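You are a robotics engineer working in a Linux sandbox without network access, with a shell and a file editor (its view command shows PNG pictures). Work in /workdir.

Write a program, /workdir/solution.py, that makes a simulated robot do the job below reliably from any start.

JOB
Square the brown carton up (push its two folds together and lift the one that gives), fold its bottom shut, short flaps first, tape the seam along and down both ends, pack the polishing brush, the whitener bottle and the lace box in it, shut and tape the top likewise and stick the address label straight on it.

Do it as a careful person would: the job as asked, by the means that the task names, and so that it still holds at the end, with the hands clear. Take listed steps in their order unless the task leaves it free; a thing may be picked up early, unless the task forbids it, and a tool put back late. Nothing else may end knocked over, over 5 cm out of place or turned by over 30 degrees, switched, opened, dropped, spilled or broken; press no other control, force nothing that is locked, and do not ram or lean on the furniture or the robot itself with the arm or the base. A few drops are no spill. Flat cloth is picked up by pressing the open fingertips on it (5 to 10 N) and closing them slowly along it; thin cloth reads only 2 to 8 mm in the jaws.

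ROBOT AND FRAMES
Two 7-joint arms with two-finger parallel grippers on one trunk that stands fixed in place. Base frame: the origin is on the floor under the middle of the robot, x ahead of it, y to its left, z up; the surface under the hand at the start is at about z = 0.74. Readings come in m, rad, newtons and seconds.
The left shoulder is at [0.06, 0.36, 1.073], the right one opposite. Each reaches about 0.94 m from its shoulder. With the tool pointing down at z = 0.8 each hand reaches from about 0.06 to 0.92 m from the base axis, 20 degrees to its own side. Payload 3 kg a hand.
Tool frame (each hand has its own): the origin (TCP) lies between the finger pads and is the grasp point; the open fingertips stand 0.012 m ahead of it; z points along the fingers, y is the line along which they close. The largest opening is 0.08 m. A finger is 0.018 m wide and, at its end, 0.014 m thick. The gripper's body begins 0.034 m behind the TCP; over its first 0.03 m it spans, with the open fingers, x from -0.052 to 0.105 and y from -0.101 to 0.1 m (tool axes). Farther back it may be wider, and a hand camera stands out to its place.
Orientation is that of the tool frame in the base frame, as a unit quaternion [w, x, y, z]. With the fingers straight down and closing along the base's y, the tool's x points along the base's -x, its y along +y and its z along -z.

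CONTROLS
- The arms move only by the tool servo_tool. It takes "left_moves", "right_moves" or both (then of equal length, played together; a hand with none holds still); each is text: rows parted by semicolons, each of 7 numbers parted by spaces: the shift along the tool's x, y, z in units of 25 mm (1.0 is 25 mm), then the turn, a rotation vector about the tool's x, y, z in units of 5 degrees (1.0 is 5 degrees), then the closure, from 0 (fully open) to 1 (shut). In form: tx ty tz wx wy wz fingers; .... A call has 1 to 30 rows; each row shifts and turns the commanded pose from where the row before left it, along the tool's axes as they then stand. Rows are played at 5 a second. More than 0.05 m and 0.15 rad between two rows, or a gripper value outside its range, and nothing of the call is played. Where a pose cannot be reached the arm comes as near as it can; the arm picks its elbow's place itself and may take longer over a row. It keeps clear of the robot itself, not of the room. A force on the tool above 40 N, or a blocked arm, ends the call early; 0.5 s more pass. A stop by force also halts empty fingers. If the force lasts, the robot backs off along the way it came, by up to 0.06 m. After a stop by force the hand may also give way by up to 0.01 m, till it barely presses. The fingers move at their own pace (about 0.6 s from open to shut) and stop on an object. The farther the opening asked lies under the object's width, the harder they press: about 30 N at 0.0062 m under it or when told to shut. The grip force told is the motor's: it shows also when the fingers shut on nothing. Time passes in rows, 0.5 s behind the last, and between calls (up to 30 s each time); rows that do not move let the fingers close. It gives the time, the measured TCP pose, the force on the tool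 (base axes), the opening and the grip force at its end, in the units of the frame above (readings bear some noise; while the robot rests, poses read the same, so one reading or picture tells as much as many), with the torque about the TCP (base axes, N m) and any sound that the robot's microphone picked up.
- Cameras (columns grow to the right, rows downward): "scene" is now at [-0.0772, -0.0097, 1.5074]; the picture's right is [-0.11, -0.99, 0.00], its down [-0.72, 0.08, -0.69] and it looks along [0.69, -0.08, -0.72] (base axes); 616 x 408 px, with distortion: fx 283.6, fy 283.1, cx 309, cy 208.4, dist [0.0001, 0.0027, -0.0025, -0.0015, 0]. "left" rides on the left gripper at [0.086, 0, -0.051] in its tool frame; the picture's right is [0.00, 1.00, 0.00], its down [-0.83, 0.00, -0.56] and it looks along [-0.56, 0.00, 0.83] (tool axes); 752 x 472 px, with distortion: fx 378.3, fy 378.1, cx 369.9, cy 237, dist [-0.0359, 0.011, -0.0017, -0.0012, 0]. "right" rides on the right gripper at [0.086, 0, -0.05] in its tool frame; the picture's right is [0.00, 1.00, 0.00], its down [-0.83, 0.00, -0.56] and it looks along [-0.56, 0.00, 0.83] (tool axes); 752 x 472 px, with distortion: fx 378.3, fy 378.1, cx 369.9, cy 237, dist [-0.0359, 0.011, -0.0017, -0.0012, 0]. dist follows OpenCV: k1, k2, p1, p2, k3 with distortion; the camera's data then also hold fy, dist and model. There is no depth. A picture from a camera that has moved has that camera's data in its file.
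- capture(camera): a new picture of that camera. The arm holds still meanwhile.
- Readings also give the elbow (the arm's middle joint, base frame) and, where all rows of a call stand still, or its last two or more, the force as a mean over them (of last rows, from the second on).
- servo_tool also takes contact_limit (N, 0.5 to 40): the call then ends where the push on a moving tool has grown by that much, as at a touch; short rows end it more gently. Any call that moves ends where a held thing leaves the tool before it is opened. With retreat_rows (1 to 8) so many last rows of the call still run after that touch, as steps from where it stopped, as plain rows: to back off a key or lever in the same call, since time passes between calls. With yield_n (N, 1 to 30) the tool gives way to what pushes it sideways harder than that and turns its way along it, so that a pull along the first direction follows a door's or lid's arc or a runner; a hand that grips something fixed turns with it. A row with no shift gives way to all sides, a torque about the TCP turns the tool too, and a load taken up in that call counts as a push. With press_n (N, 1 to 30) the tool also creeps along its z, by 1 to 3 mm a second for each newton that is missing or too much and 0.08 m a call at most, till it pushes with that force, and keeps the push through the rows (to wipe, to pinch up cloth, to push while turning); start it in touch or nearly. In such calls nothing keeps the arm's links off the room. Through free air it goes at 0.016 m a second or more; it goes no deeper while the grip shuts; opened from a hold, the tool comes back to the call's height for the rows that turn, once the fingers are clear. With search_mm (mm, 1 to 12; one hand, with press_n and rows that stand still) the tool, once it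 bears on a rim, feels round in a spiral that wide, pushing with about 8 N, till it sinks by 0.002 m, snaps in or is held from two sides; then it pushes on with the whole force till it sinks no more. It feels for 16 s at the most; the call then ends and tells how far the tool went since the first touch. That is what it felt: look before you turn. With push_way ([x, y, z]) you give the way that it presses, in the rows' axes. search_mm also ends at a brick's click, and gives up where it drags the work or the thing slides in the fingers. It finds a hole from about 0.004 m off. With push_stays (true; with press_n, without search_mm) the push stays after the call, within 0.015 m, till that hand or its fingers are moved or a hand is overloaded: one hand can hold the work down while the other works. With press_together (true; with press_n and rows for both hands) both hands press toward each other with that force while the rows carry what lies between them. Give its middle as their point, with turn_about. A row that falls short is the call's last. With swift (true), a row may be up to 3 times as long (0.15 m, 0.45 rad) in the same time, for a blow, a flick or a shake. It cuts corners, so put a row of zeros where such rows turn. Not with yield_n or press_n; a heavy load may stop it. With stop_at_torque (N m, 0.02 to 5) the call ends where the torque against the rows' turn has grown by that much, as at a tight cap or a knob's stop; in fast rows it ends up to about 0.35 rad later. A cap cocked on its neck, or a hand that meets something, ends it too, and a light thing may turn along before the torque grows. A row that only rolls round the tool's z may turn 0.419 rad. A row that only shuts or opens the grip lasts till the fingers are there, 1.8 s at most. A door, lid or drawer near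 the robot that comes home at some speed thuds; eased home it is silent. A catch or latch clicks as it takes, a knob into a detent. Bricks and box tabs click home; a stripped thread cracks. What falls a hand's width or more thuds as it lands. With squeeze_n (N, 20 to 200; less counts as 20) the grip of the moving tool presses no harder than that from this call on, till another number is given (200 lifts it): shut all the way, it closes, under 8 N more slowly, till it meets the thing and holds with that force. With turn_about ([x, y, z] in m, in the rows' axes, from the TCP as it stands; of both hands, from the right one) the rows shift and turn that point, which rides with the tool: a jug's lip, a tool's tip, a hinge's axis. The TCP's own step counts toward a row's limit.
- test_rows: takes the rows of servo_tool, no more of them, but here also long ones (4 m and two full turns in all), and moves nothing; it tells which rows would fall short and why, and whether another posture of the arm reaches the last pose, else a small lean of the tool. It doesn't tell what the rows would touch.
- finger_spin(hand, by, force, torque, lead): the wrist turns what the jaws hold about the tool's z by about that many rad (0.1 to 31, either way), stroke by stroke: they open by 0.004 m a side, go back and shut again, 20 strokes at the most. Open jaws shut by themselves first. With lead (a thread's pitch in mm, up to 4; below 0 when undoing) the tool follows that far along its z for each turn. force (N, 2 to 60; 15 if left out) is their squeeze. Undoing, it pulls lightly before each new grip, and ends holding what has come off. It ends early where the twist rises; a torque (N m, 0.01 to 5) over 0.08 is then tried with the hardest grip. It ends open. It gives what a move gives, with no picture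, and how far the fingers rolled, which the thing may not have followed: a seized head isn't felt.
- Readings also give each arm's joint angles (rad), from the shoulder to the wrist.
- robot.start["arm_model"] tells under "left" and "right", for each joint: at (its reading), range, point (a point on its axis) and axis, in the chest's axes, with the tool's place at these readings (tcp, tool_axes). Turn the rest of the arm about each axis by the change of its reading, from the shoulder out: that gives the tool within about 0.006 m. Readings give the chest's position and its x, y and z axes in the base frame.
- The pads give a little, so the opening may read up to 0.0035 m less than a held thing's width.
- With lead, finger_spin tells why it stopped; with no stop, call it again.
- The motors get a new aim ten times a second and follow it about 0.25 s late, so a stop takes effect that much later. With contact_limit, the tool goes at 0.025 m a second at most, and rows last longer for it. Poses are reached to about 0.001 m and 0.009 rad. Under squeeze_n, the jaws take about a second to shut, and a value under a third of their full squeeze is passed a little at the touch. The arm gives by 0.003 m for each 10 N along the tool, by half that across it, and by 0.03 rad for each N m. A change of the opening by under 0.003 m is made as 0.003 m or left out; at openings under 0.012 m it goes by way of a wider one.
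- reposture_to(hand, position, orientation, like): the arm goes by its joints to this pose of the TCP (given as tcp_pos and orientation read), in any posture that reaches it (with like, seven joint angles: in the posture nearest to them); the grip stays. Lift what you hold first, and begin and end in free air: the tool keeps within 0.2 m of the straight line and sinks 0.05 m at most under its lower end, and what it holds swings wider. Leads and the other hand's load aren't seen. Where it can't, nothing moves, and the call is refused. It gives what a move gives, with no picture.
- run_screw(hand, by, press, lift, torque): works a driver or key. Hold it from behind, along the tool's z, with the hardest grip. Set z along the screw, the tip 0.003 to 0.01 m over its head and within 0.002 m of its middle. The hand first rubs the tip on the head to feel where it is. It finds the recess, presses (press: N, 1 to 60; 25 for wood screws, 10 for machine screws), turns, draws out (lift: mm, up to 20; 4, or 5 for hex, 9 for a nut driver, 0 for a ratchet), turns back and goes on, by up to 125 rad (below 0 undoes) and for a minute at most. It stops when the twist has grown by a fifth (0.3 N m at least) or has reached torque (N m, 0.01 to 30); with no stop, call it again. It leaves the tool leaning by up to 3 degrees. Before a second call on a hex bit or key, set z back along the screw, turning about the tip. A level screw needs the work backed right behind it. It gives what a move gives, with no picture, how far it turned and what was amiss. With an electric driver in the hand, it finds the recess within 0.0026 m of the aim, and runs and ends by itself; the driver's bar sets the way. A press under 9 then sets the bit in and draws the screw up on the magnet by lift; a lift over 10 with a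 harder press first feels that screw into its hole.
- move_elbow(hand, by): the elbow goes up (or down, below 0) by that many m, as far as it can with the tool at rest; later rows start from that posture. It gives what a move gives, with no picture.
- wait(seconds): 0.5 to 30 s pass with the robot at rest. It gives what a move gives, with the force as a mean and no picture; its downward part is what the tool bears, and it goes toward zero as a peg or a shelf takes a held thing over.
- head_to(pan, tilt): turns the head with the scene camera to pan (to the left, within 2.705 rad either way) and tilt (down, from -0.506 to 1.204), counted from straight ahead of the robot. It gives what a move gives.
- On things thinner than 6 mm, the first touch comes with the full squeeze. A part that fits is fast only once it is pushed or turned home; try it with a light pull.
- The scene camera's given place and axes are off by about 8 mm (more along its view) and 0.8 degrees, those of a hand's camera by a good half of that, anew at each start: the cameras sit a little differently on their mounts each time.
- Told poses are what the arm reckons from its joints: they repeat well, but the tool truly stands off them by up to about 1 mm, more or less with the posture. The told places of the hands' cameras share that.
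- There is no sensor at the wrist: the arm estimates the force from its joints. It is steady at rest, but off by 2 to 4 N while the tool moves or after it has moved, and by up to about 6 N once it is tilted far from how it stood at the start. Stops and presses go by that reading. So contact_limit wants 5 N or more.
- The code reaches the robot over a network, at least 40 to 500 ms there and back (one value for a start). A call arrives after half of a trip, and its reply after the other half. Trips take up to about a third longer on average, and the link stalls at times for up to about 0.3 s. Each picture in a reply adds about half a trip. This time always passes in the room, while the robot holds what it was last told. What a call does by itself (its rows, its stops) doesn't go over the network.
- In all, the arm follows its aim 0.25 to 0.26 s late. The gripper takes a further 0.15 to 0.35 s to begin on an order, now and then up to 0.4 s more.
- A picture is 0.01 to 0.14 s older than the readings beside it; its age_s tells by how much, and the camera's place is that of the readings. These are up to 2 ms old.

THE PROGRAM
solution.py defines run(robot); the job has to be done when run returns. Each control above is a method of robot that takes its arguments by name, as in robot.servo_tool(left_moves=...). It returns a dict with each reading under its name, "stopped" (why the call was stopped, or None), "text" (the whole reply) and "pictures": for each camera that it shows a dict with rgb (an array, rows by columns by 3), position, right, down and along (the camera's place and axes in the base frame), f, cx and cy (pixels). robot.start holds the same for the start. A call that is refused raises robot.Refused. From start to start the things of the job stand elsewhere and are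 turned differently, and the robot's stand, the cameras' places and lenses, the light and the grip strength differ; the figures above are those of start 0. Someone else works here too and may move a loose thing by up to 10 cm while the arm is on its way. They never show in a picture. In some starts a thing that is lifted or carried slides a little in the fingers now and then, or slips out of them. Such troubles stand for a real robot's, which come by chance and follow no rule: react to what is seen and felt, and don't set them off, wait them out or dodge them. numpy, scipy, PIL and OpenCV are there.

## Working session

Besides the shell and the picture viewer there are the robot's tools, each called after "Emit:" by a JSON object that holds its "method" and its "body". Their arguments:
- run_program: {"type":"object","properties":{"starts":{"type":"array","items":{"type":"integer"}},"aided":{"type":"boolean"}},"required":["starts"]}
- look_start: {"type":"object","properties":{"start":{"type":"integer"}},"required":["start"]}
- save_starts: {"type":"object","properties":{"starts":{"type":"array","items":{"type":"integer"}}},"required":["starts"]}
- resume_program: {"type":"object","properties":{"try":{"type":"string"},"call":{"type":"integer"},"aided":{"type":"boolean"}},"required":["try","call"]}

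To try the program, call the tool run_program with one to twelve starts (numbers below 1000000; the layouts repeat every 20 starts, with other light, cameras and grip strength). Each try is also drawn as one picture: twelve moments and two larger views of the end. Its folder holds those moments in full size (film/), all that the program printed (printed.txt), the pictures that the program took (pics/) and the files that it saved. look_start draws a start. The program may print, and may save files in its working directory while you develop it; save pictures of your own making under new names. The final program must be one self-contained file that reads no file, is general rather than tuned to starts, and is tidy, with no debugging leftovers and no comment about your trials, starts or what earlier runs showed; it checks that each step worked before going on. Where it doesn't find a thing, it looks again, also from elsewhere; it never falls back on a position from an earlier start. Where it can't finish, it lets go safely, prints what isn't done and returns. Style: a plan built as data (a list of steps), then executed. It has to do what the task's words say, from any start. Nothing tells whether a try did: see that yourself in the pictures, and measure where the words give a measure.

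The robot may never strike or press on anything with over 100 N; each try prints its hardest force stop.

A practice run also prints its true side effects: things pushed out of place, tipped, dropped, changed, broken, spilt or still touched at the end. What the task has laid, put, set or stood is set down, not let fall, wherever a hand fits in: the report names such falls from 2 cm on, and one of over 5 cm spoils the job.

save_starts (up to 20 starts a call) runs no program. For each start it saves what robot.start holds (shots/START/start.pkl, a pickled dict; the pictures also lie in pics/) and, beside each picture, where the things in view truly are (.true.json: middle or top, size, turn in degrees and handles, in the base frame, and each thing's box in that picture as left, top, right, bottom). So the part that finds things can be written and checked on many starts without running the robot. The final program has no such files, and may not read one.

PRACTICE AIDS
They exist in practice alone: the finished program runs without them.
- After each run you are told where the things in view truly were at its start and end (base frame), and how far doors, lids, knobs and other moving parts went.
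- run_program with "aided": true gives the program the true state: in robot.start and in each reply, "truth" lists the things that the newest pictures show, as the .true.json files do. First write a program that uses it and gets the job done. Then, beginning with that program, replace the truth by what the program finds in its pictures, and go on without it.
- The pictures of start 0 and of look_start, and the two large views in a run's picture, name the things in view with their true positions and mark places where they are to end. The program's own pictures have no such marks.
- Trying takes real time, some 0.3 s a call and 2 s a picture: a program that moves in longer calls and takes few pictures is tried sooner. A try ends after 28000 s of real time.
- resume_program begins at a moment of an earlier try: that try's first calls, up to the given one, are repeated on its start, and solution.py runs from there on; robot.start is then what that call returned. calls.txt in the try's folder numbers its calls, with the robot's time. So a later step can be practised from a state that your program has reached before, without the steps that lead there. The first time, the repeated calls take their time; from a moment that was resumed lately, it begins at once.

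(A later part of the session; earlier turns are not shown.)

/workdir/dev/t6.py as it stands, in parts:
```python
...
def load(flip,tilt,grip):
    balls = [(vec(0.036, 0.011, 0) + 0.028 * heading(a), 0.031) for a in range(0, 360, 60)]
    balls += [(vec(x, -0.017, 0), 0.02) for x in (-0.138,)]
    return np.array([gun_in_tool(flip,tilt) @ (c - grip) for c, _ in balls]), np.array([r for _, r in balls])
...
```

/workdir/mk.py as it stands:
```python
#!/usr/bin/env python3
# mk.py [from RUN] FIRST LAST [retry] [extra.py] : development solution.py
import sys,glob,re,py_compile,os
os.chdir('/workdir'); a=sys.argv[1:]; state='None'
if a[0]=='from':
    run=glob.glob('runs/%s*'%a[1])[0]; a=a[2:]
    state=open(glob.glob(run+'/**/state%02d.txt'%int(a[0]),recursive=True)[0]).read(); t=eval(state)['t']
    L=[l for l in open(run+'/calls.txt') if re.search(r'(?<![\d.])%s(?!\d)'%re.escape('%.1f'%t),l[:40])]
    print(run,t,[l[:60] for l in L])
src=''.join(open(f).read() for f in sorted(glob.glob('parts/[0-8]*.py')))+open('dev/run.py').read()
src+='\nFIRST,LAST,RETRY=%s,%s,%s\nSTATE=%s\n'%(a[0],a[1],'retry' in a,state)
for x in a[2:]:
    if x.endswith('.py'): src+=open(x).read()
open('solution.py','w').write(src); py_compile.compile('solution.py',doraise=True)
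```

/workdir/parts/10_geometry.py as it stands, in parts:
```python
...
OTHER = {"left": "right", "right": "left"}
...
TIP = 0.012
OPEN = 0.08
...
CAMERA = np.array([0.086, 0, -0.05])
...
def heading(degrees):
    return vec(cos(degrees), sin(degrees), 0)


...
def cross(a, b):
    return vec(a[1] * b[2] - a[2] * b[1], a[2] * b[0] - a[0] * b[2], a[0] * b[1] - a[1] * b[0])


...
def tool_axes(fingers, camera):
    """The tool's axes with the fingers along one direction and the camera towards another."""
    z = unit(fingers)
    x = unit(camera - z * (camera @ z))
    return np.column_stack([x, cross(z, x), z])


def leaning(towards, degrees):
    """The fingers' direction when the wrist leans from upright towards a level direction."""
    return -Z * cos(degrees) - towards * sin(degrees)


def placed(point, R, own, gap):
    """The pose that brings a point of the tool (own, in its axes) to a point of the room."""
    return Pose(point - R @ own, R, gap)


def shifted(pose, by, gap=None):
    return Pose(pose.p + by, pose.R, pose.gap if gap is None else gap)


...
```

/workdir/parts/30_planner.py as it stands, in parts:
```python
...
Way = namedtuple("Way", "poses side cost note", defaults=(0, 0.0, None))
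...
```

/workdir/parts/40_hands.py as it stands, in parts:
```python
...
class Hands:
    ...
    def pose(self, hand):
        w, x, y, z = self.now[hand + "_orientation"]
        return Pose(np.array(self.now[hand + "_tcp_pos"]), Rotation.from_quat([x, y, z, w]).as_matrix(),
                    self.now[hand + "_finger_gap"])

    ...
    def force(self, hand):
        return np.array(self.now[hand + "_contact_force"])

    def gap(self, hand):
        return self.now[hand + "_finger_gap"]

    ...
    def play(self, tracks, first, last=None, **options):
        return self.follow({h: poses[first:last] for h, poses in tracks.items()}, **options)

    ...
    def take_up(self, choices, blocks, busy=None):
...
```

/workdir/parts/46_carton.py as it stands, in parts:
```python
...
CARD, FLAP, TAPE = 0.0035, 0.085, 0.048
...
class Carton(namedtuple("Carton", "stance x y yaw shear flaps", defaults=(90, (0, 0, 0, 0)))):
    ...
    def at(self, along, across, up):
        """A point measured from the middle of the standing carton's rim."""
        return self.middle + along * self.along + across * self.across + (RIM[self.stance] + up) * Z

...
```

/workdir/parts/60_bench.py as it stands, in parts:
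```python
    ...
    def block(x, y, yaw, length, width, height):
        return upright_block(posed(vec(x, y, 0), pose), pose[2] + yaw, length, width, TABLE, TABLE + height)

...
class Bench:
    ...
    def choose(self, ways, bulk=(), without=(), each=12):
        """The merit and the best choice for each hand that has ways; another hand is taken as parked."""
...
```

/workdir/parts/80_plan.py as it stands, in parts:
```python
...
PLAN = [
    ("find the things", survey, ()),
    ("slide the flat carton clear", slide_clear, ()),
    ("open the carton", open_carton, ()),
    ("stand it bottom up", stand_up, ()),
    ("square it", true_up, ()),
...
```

View /workdir/my/m.png

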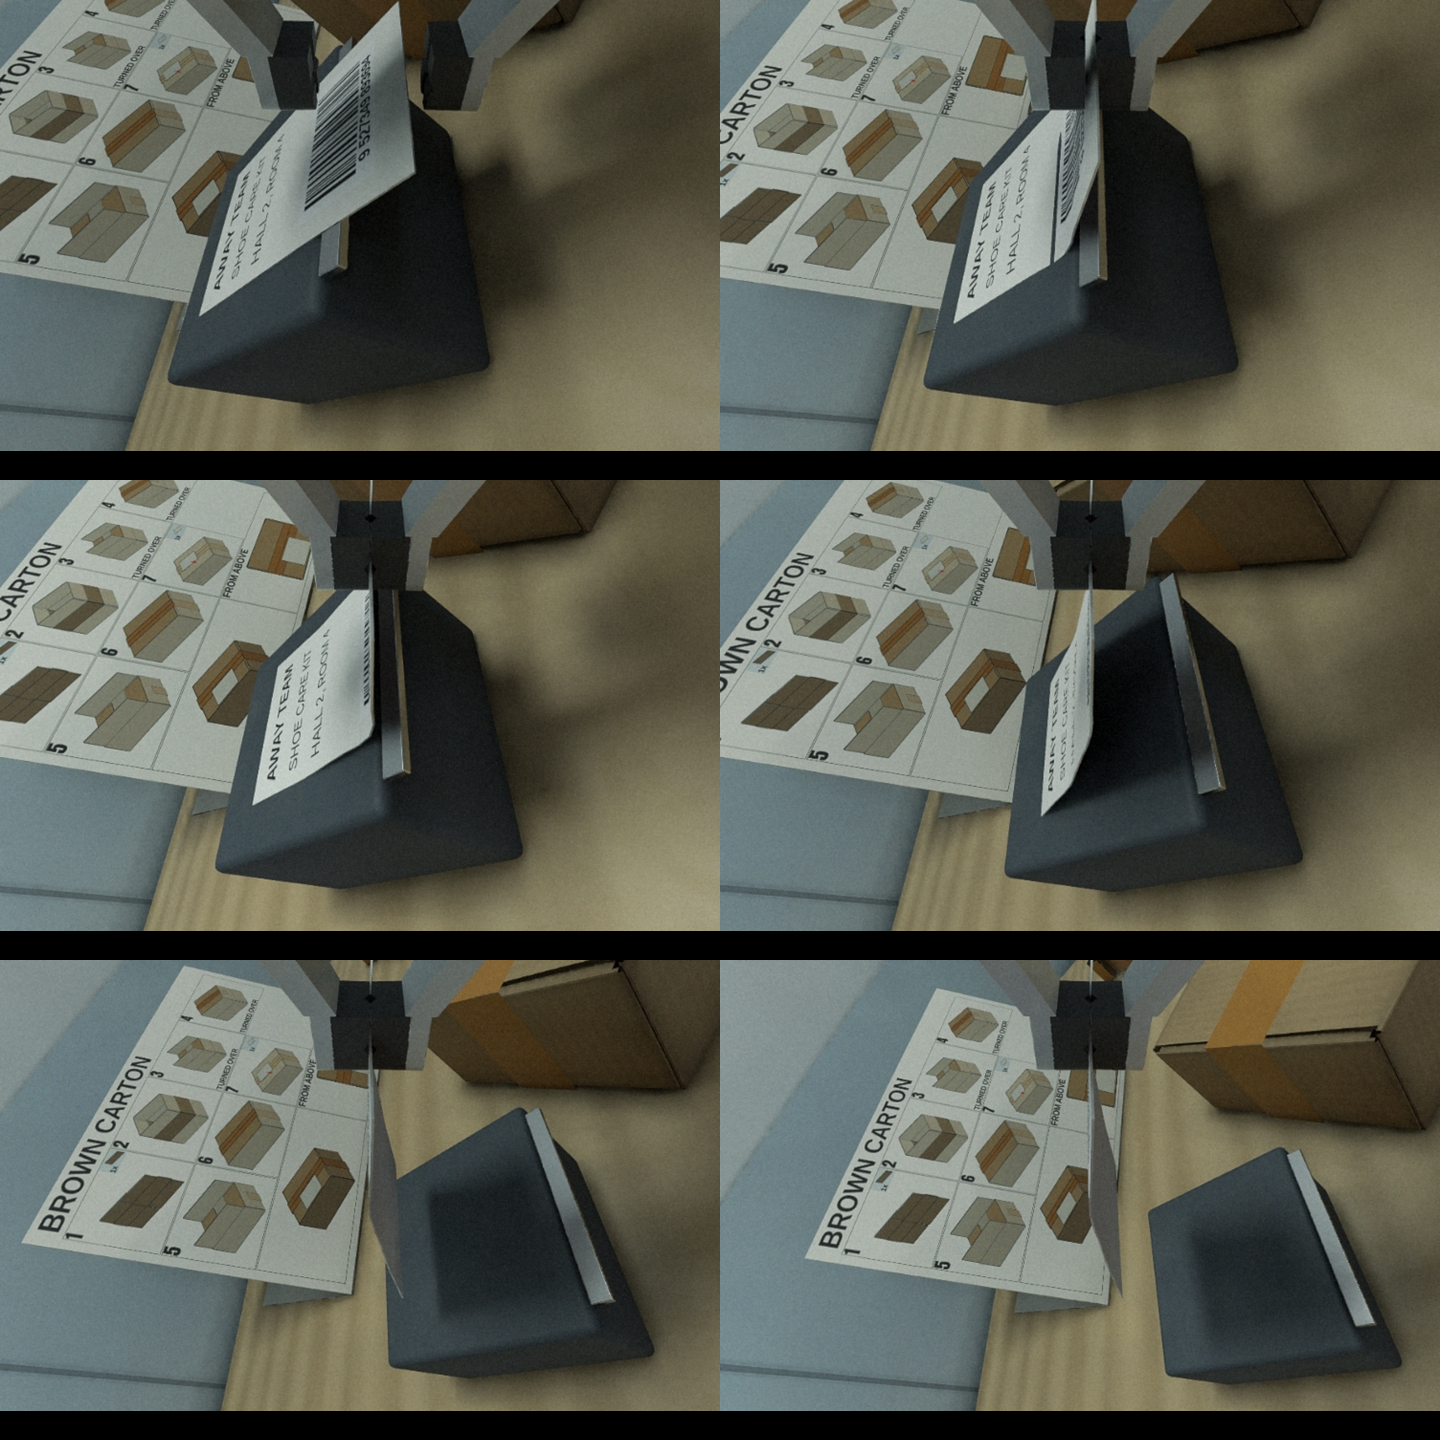

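```bash
cd /workdir
cat > dev/e63.py <<'E'

def watch_ways(target, azimuths, slants=(78, 66), dist=0.2):
    ways = []
    for az, slant, camera in itertools.product(azimuths, slants, (1, -1)):
        out = heading(az)
        eye = target - dist * leaning(out, slant)
        s = slant - 30 * camera
        ways.append(Way([placed(eye, tool_axes(leaning(out, s), camera * -leaning(out, s + 90)), CAMERA, OPEN)], cost=0.01 * (78 - slant)))
    return ways
def lay_ways(carton, camera):
    ways = []
    for way in (1, -1):
        d = way * carton.along; far = carton.at(way * 0.057, -0.044, CARD)
        poses = []
        for pitch, slope, up in ((40, 49, 0.05), (40, 49, 0.002), (43, 40, 0), (47, 30, 0), (52, 20, 0), (58, 10, 0), (60, 3, 0)):
            R = tool_axes(leaning(-d, 90 - pitch), camera * cross(Z, d))
            tip = far + up * Z - 0.091 * leaning(-d, 90 - slope) - 0.009 * R[:, 2]
            poses.append(placed(tip, R, TIP * Z, 0))
        poses += [shifted(poses[-1], 0.004 * Z, 0.012), shifted(poses[-1], 0.006 * Z - 0.01 * R[:, 2], 0.012), shifted(poses[-1], 0.006 * Z - 0.025 * R[:, 2], 0.012), shifted(poses[-1], 0.06 * Z - 0.04 * R[:, 2], 0.012)]
        ways.append(Way(poses))
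    return ways
def exp(bench):
    hands, carton = bench.hands, bench.carton; h = bench.extra; o = OTHER[h]
    R = hands.pose(h).R; camera = np.sign(R[:, 0] @ cross(Z, R[:, 2]))
    hands.load[h] = (np.array([(x, 0, z) for x in (-0.02, 0.02) for z in (0.04, 0.09)]), np.full(4, 0.025))
    target = carton.at(0, -0.044, 0.02)
    pw = lay_ways(carton, camera); ww = [Way(w.poses * 11, 0, w.cost) for w in watch_ways(target, [carton.yaw + a for a in (90, 70, 110, -90, -70, -110)], dist=0.24)]
    rated = bench.choose({h: pw, o: ww}, [carton.block()], each=60); print(rated[0], camera)
    tracks = bench.take_up(rated); T = {h: tracks[h]}
    print('goal', target)
    def look(tag):
        bench.robot.capture(camera=o)
        t = bench.robot.T.get('address label', {}); print(tag, hands.pose(h).p, hands.force(h), hands.gap(h), t.get('centre'), t.get('yaw'), t.get('tilt'), t.get('foot_top_z'), [l for l in hands.now['text'].split('\n') if 'heard' in l])
    look(0)
    for k in range(1, 11):
        hands.play(T, k, k + 1, step=0.004, hold=3); look(k)
PLAN += [0, ('exp', exp, ())]; PLAN[18] = PLAN[19]
E
./mk.py from 062 19 20 dev/e63.py; tail -3 runs/062*/calls.txt
```

```text
runs/062_start5 1101.7 ['475 1101.7 s servo_tool\n']
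475 1101.7 s servo_tool
476 1102.0 s capture
477 1102.3 s capture
```

```bash
cd /workdir; ls; wc -l parts/*; cat dev/e62.py; cat dev/e63.py
```

```text
__pycache__
dev
make.sh
mk.py
my
parts
pics
runs
shots
solution.py
start0
  113 parts/10_geometry.py
   99 parts/20_arm.py
  108 parts/30_planner.py
  218 parts/40_hands.py
  196 parts/44_views.py
  178 parts/46_carton.py
  300 parts/50_ways.py
  176 parts/60_bench.py
   58 parts/70_steps.py
  164 parts/72_square.py
  228 parts/74_shut.py
   72 parts/76_pack.py
   23 parts/80_plan.py
 1933 total

def watch_ways(target, azimuths, slants=(75, 65, 55), dist=0.2):
    ways = []
    for az, slant, camera in itertools.product(azimuths, slants, (1, -1)):
        out = heading(az)
        eye = target - dist * leaning(out, slant)
        ways.append(Way([placed(eye, tool_axes(leaning(out, slant - 30 * camera), camera * out), CAMERA, OPEN)], cost=0.01 * (75 - slant) + 0.004*abs(az-azimuths[0])))
    return ways
def peel_ways(L, pitch):
    e = heading(L[2]); side = cross(Z, e)
    spot = vec(L[0], L[1], 0.815) - 0.042 * e
    ways = []
    for camera in (1, -1):
        R = tool_axes(leaning(-e, 90 - pitch), camera * side)
        ways.append(Way([placed(spot + by, R, TIP * Z, gap) for by, gap in ((0.08 * Z - 0.04 * e, 0.03), (-0.035 * e, 0.03), (0 * Z, 0.03), (0 * Z, 0), (0.02 * Z, 0), (0.05*Z+0.01*e, 0), (0.11 * Z + 0.02*e, 0), (0.16 * Z + 0.02*e, 0))]))
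    return ways
def exp(bench):
    hands = bench.hands; L = bench.things[LABEL]
    target = vec(L[0] - 0.02, L[1], 0.84)
    rated = bench.choose({'right': peel_ways(L, 42), 'left': watch_ways(target, (L[2] + 90, L[2] + 70, L[2] + 110), dist=0.26)}, [bench.carton.block()], [LABEL], each=60) if 0 else (0, None)
    best = None
    for h in HANDS:
        pw = peel_ways(L, 42); ww = [Way(w.poses * 8, 0, w.cost) for w in watch_ways(target, (L[2] + 90, L[2] + 70, L[2] + 110, L[2] - 90, L[2] - 70, L[2] - 110), dist=0.26)]
        r = bench.choose({h: pw, OTHER[h]: ww}, [bench.carton.block()], [LABEL], each=60); print(h, r[0])
        if not best or r[0] > best[0][0]: best = r, h
    rated, h = best; o = OTHER[h]
    hands.grip({h: 0.03, o: OPEN})
    tracks = bench.take_up(rated); T = {h: tracks[h]}
    def look(tag):
        for c in (o, h): bench.robot.capture(camera=c)
        t = bench.robot.T.get('address label', {}); print(tag, hands.pose(h).p, hands.force(h), hands.gap(h), t.get('centre'), t.get('yaw'), t.get('tilt'), [l for l in hands.now['text'].split('\n') if 'heard' in l])
    hands.play(T, 1, 2, step=0.015); hands.play(T, 2, 3, step=0.005, hold=1); look('at')
    hands.play(T, 3, 4, hold=5); look('shut')
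    for k in (4, 5, 6, 7):
        hands.play(T, k, k + 1, step=0.005, hold=1); look(k)
    print(json.dumps(bench.robot.T.get('address label')), json.dumps(bench.robot.T.get('label feeder')))
    bench.extra = h
PLAN.append(('exp', exp, ()))

def watch_ways(target, azimuths, slants=(78, 66), dist=0.2):
    ways = []
    for az, slant, camera in itertools.product(azimuths, slants, (1, -1)):
        out = heading(az)
        eye = target - dist * leaning(out, slant)
        s = slant - 30 * camera
        ways.append(Way([placed(eye, tool_axes(leaning(out, s), camera * -leaning(out, s + 90)), CAMERA, OPEN)], cost=0.01 * (78 - slant)))
    return ways
def lay_ways(carton, camera):
    ways = []
    for way in (1, -1):
        d = way * carton.along; far = carton.at(way * 0.057, -0.044, CARD)
        poses = []
        for pitch, slope, up in ((40, 49, 0.05), (40, 49, 0.002), (43, 40, 0), (47, 30, 0), (52, 20, 0), (58, 10, 0), (60, 3, 0)):
            R = tool_axes(leaning(-d, 90 - pitch), camera * cross(Z, d))
            tip = far + up * Z - 0.091 * leaning(-d, 90 - slope) - 0.009 * R[:, 2]
            poses.append(placed(tip, R, TIP * Z, 0))
        poses += [shifted(poses[-1], 0.004 * Z, 0.012), shifted(poses[-1], 0.006 * Z - 0.01 * R[:, 2], 0.012), shifted(poses[-1], 0.006 * Z - 0.025 * R[:, 2], 0.012), shifted(poses[-1], 0.06 * Z - 0.04 * R[:, 2], 0.012)]
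        ways.append(Way(poses))
    return ways
def exp(bench):
    hands, carton = bench.hands, bench.carton; h = bench.extra; o = OTHER[h]
    R = hands.pose(h).R; camera = np.sign(R[:, 0] @ cross(Z, R[:, 2]))
    hands.load[h] = (np.array([(x, 0, z) for x in (-0.02, 0.02) for z in (0.04, 0.09)]), np.full(4, 0.025))
    target = carton.at(0, -0.044, 0.02)
    pw = lay_ways(carton, camera); ww = [Way(w.poses * 11, 0, w.cost) for w in watch_ways(target, [carton.yaw + a for a in (90, 70, 110, -90, -70, -110)], dist=0.24)]
    rated = bench.choose({h: pw, o: ww}, [carton.block()], each=60); print(rated[0], camera)
    tracks = bench.take_up(rated); T = {h: tracks[h]}
    print('goal', target)
    def look(tag):
        bench.robot.capture(camera=o)
        t = bench.robot.T.get('address label', {}); print(tag, hands.pose(h).p, hands.force(h), hands.gap(h), t.get('centre'), t.get('yaw'), t.get('tilt'), t.get('foot_top_z'), [l for l in hands.now['text'].split('\n') if 'heard' in l])
    look(0)
    for k in range(1, 11):
        hands.play(T, k, k + 1, step=0.004, hold=3); look(k)
PLAN += [0, ('exp', exp, ())]; PLAN[18] = PLAN[19]
```

Emit:
{"method": "resume_program", "body": {"try": "062_start5", "call": 476, "aided": true}}

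```text
start 5: the program ran to its end; ended at 1145 s after 26 calls; force stops 0; side effects: none; picture: runs/063_start5/film.png
truly, at the start (base frame, m): brown carton middle [0.514, -0.248, 0.742], turned -89.0 degrees; polishing brush middle [0.385, -0.021, 0.759], turned -164.0 degrees; brown carton inside top [0.469, -0.249, 0.828], turned -89.0 degrees; whitener bottle middle [0.37, 0.09, 0.775], turned -24.0 degrees; lace box middle [0.462, 0.131, 0.755], turned 178.0 degrees; address label middle [0.523, -0.015, 0.815], turned -87.0 degrees; label feeder middle [0.549, -0.013, 0.777], turned -87.0 degrees; brown carton back bottom flap middle [0.423, -0.42, 0.752], turned to 0.0 degrees (shut 90.0, open 0.0); brown carton front bottom flap middle [0.42, -0.25, 0.742], turned to 0.0 degrees (shut 90.0, open 0.0); brown carton left bottom flap middle [0.423, -0.215, 0.749], turned to 0.0 degrees (shut 90.0, open 0.0); brown carton back wall middle [0.517, -0.418, 0.752], turned to 178.0 degrees (shut 90.0, open 0.0); brown carton left wall middle [0.513, -0.213, 0.749], turned to 2.0 degrees (shut 90.0, open 0.0); brown carton back top flap middle [0.61, -0.416, 0.752], turned to 0.0 degrees (shut 90.0, open 0.0); brown carton front top flap middle [0.608, -0.247, 0.742], turned to 0.0 degrees (shut 90.0, open 0.0); brown carton left top flap middle [0.603, -0.212, 0.749], turned to 0.0 degrees (shut 90.0, open 0.0); steel rod middle [0.505, 0.302, 0.762], turned 0.0 degrees
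truly, at the end (base frame, m): brown carton middle [0.356, -0.184, 0.792], turned 50.0 degrees; address label middle [0.388, -0.209, 0.845], turned 140.0 degrees; brown carton front top flap middle [0.389, -0.212, 0.843], turned to 90.5 degrees (shut 90.0, open 0.0); brown carton right top flap middle [0.473, -0.181, 0.837], turned to 93.1 degrees (shut 90.0, open 0.0); brown carton back top flap middle [0.456, -0.268, 0.843], turned to 90.4 degrees (shut 90.0, open 0.0); brown carton right wall middle [0.501, -0.148, 0.792], turned to 89.6 degrees (shut 90.0, open 0.0); brown carton left top flap middle [0.371, -0.3, 0.836], turned to 93.7 degrees (shut 90.0, open 0.0); brown carton back wall middle [0.489, -0.296, 0.792], turned to 90.4 degrees (shut 90.0, open 0.0); brown carton front bottom flap middle [0.389, -0.212, 0.742], turned to 90.0 degrees (shut 90.0, open 0.0); brown carton left wall middle [0.343, -0.333, 0.792], turned to 89.6 degrees (shut 90.0, open 0.0); label feeder middle [0.547, -0.014, 0.777], turned -87.0 degrees; leaflet middle [0.798, -0.245, 0.873], turned -96.0 degrees
truly, parts that move: brown carton back bottom flap turns from 90 (shut) to 0 (open) degrees: 0 at the start, 0 to 0 on the way, 0 at the end; brown carton front bottom flap turns from 90 (shut) to 0 (open) degrees: 0 at the start, 0 to 90 on the way, 90 at the end; brown carton left bottom flap turns from 90 (shut) to 0 (open) degrees: 0 at the start, 0 to 0 on the way, 0 at the end; brown carton back wall turns from 90 (shut) to 0 (open) degrees: 178 at the start, 90.4 to 178 on the way, 90.4 at the end; brown carton left wall turns from 90 (shut) to 0 (open) degrees: 2 at the start, 2 to 89.6 on the way, 89.6 at the end; brown carton back top flap turns from 90 (shut) to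 0 (open) degrees: 0 at the start, 0 to 90.5 on the way, 90.4 at the end; brown carton front top flap turns from 90 (shut) to 0 (open) degrees: 0 at the start, 0 to 90.5 on the way, 90.5 at the end; brown carton left top flap turns from 90 (shut) to 0 (open) degrees: 0 at the start, 0 to 94.1 on the way, 93.7 at the end
1.2578359411149354 1.0
goal [ 0.384 -0.212  0.864]
0 [ 0.397 -0.197  0.979] [-0.1  1.8 -0.9] 0.0003 [0.374, -0.227, 0.938] 140.0 51 [0.895, 0.98] []
1 [ 0.397 -0.197  0.931] [ 0.7  0.1 -1. ] 0.0003 [0.374, -0.226, 0.889] 140.0 52 [0.846, 0.932] []
2 [ 0.403 -0.191  0.92 ] [-0.3  0.  -0.8] 0.0003 [0.377, -0.223, 0.882] 140.0 43 [0.844, 0.92] []
3 [ 0.408 -0.183  0.907] [ 0.7  1.  -0.1] 0.0003 [0.379, -0.22, 0.876] 140.0 34 [0.844, 0.908] []
4 [ 0.412 -0.18   0.894] [-0.2  0.7  1.5] 0.0003 [0.382, -0.217, 0.87] 140.0 26 [0.844, 0.895] []
5 [ 0.413 -0.178  0.88 ] [ 0.9  0.9 -0.2] 0.0003 [0.383, -0.216, 0.863] 140.0 6 [0.844, 0.882] []
6 [ 0.414 -0.178  0.876] [ 0.1 -2.9 19.7] 0.0005 [0.384, -0.215, 0.86] 140.0 0 [0.844, 0.877] []
7 [ 0.413 -0.177  0.874] [ 0.8  0.7 -0.7] 0.0125 [0.385, -0.214, 0.858] 140.0 0 [0.844, 0.872] []
8 [ 0.416 -0.173  0.884] [-0.4  1.  -0.2] 0.0125 [0.385, -0.214, 0.859] 140.0 0 [0.844, 0.873] []
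9 [ 0.421 -0.168  0.897] [-0.2 -0.4 -1.5] 0.0125 [0.388, -0.209, 0.845] 140.0 0 [0.844, 0.845] []
10 [ 0.425 -0.163  0.964] [ 0.1 -0.7 -1. ] 0.0125 [0.388, -0.209, 0.845] 140.0 0 [0.844, 0.845] []
19 exp t=1145 real 70 cpu 1 upright 0.4175 -0.2402 yaw -130.6 sh 90.0 fl [89. 90. 90. 90.] | [0.356, -0.184, 0.792] 50.0/90 FTF=90 RTF=93 BTF=90 LTF=94 FBF=90 LW=90
```

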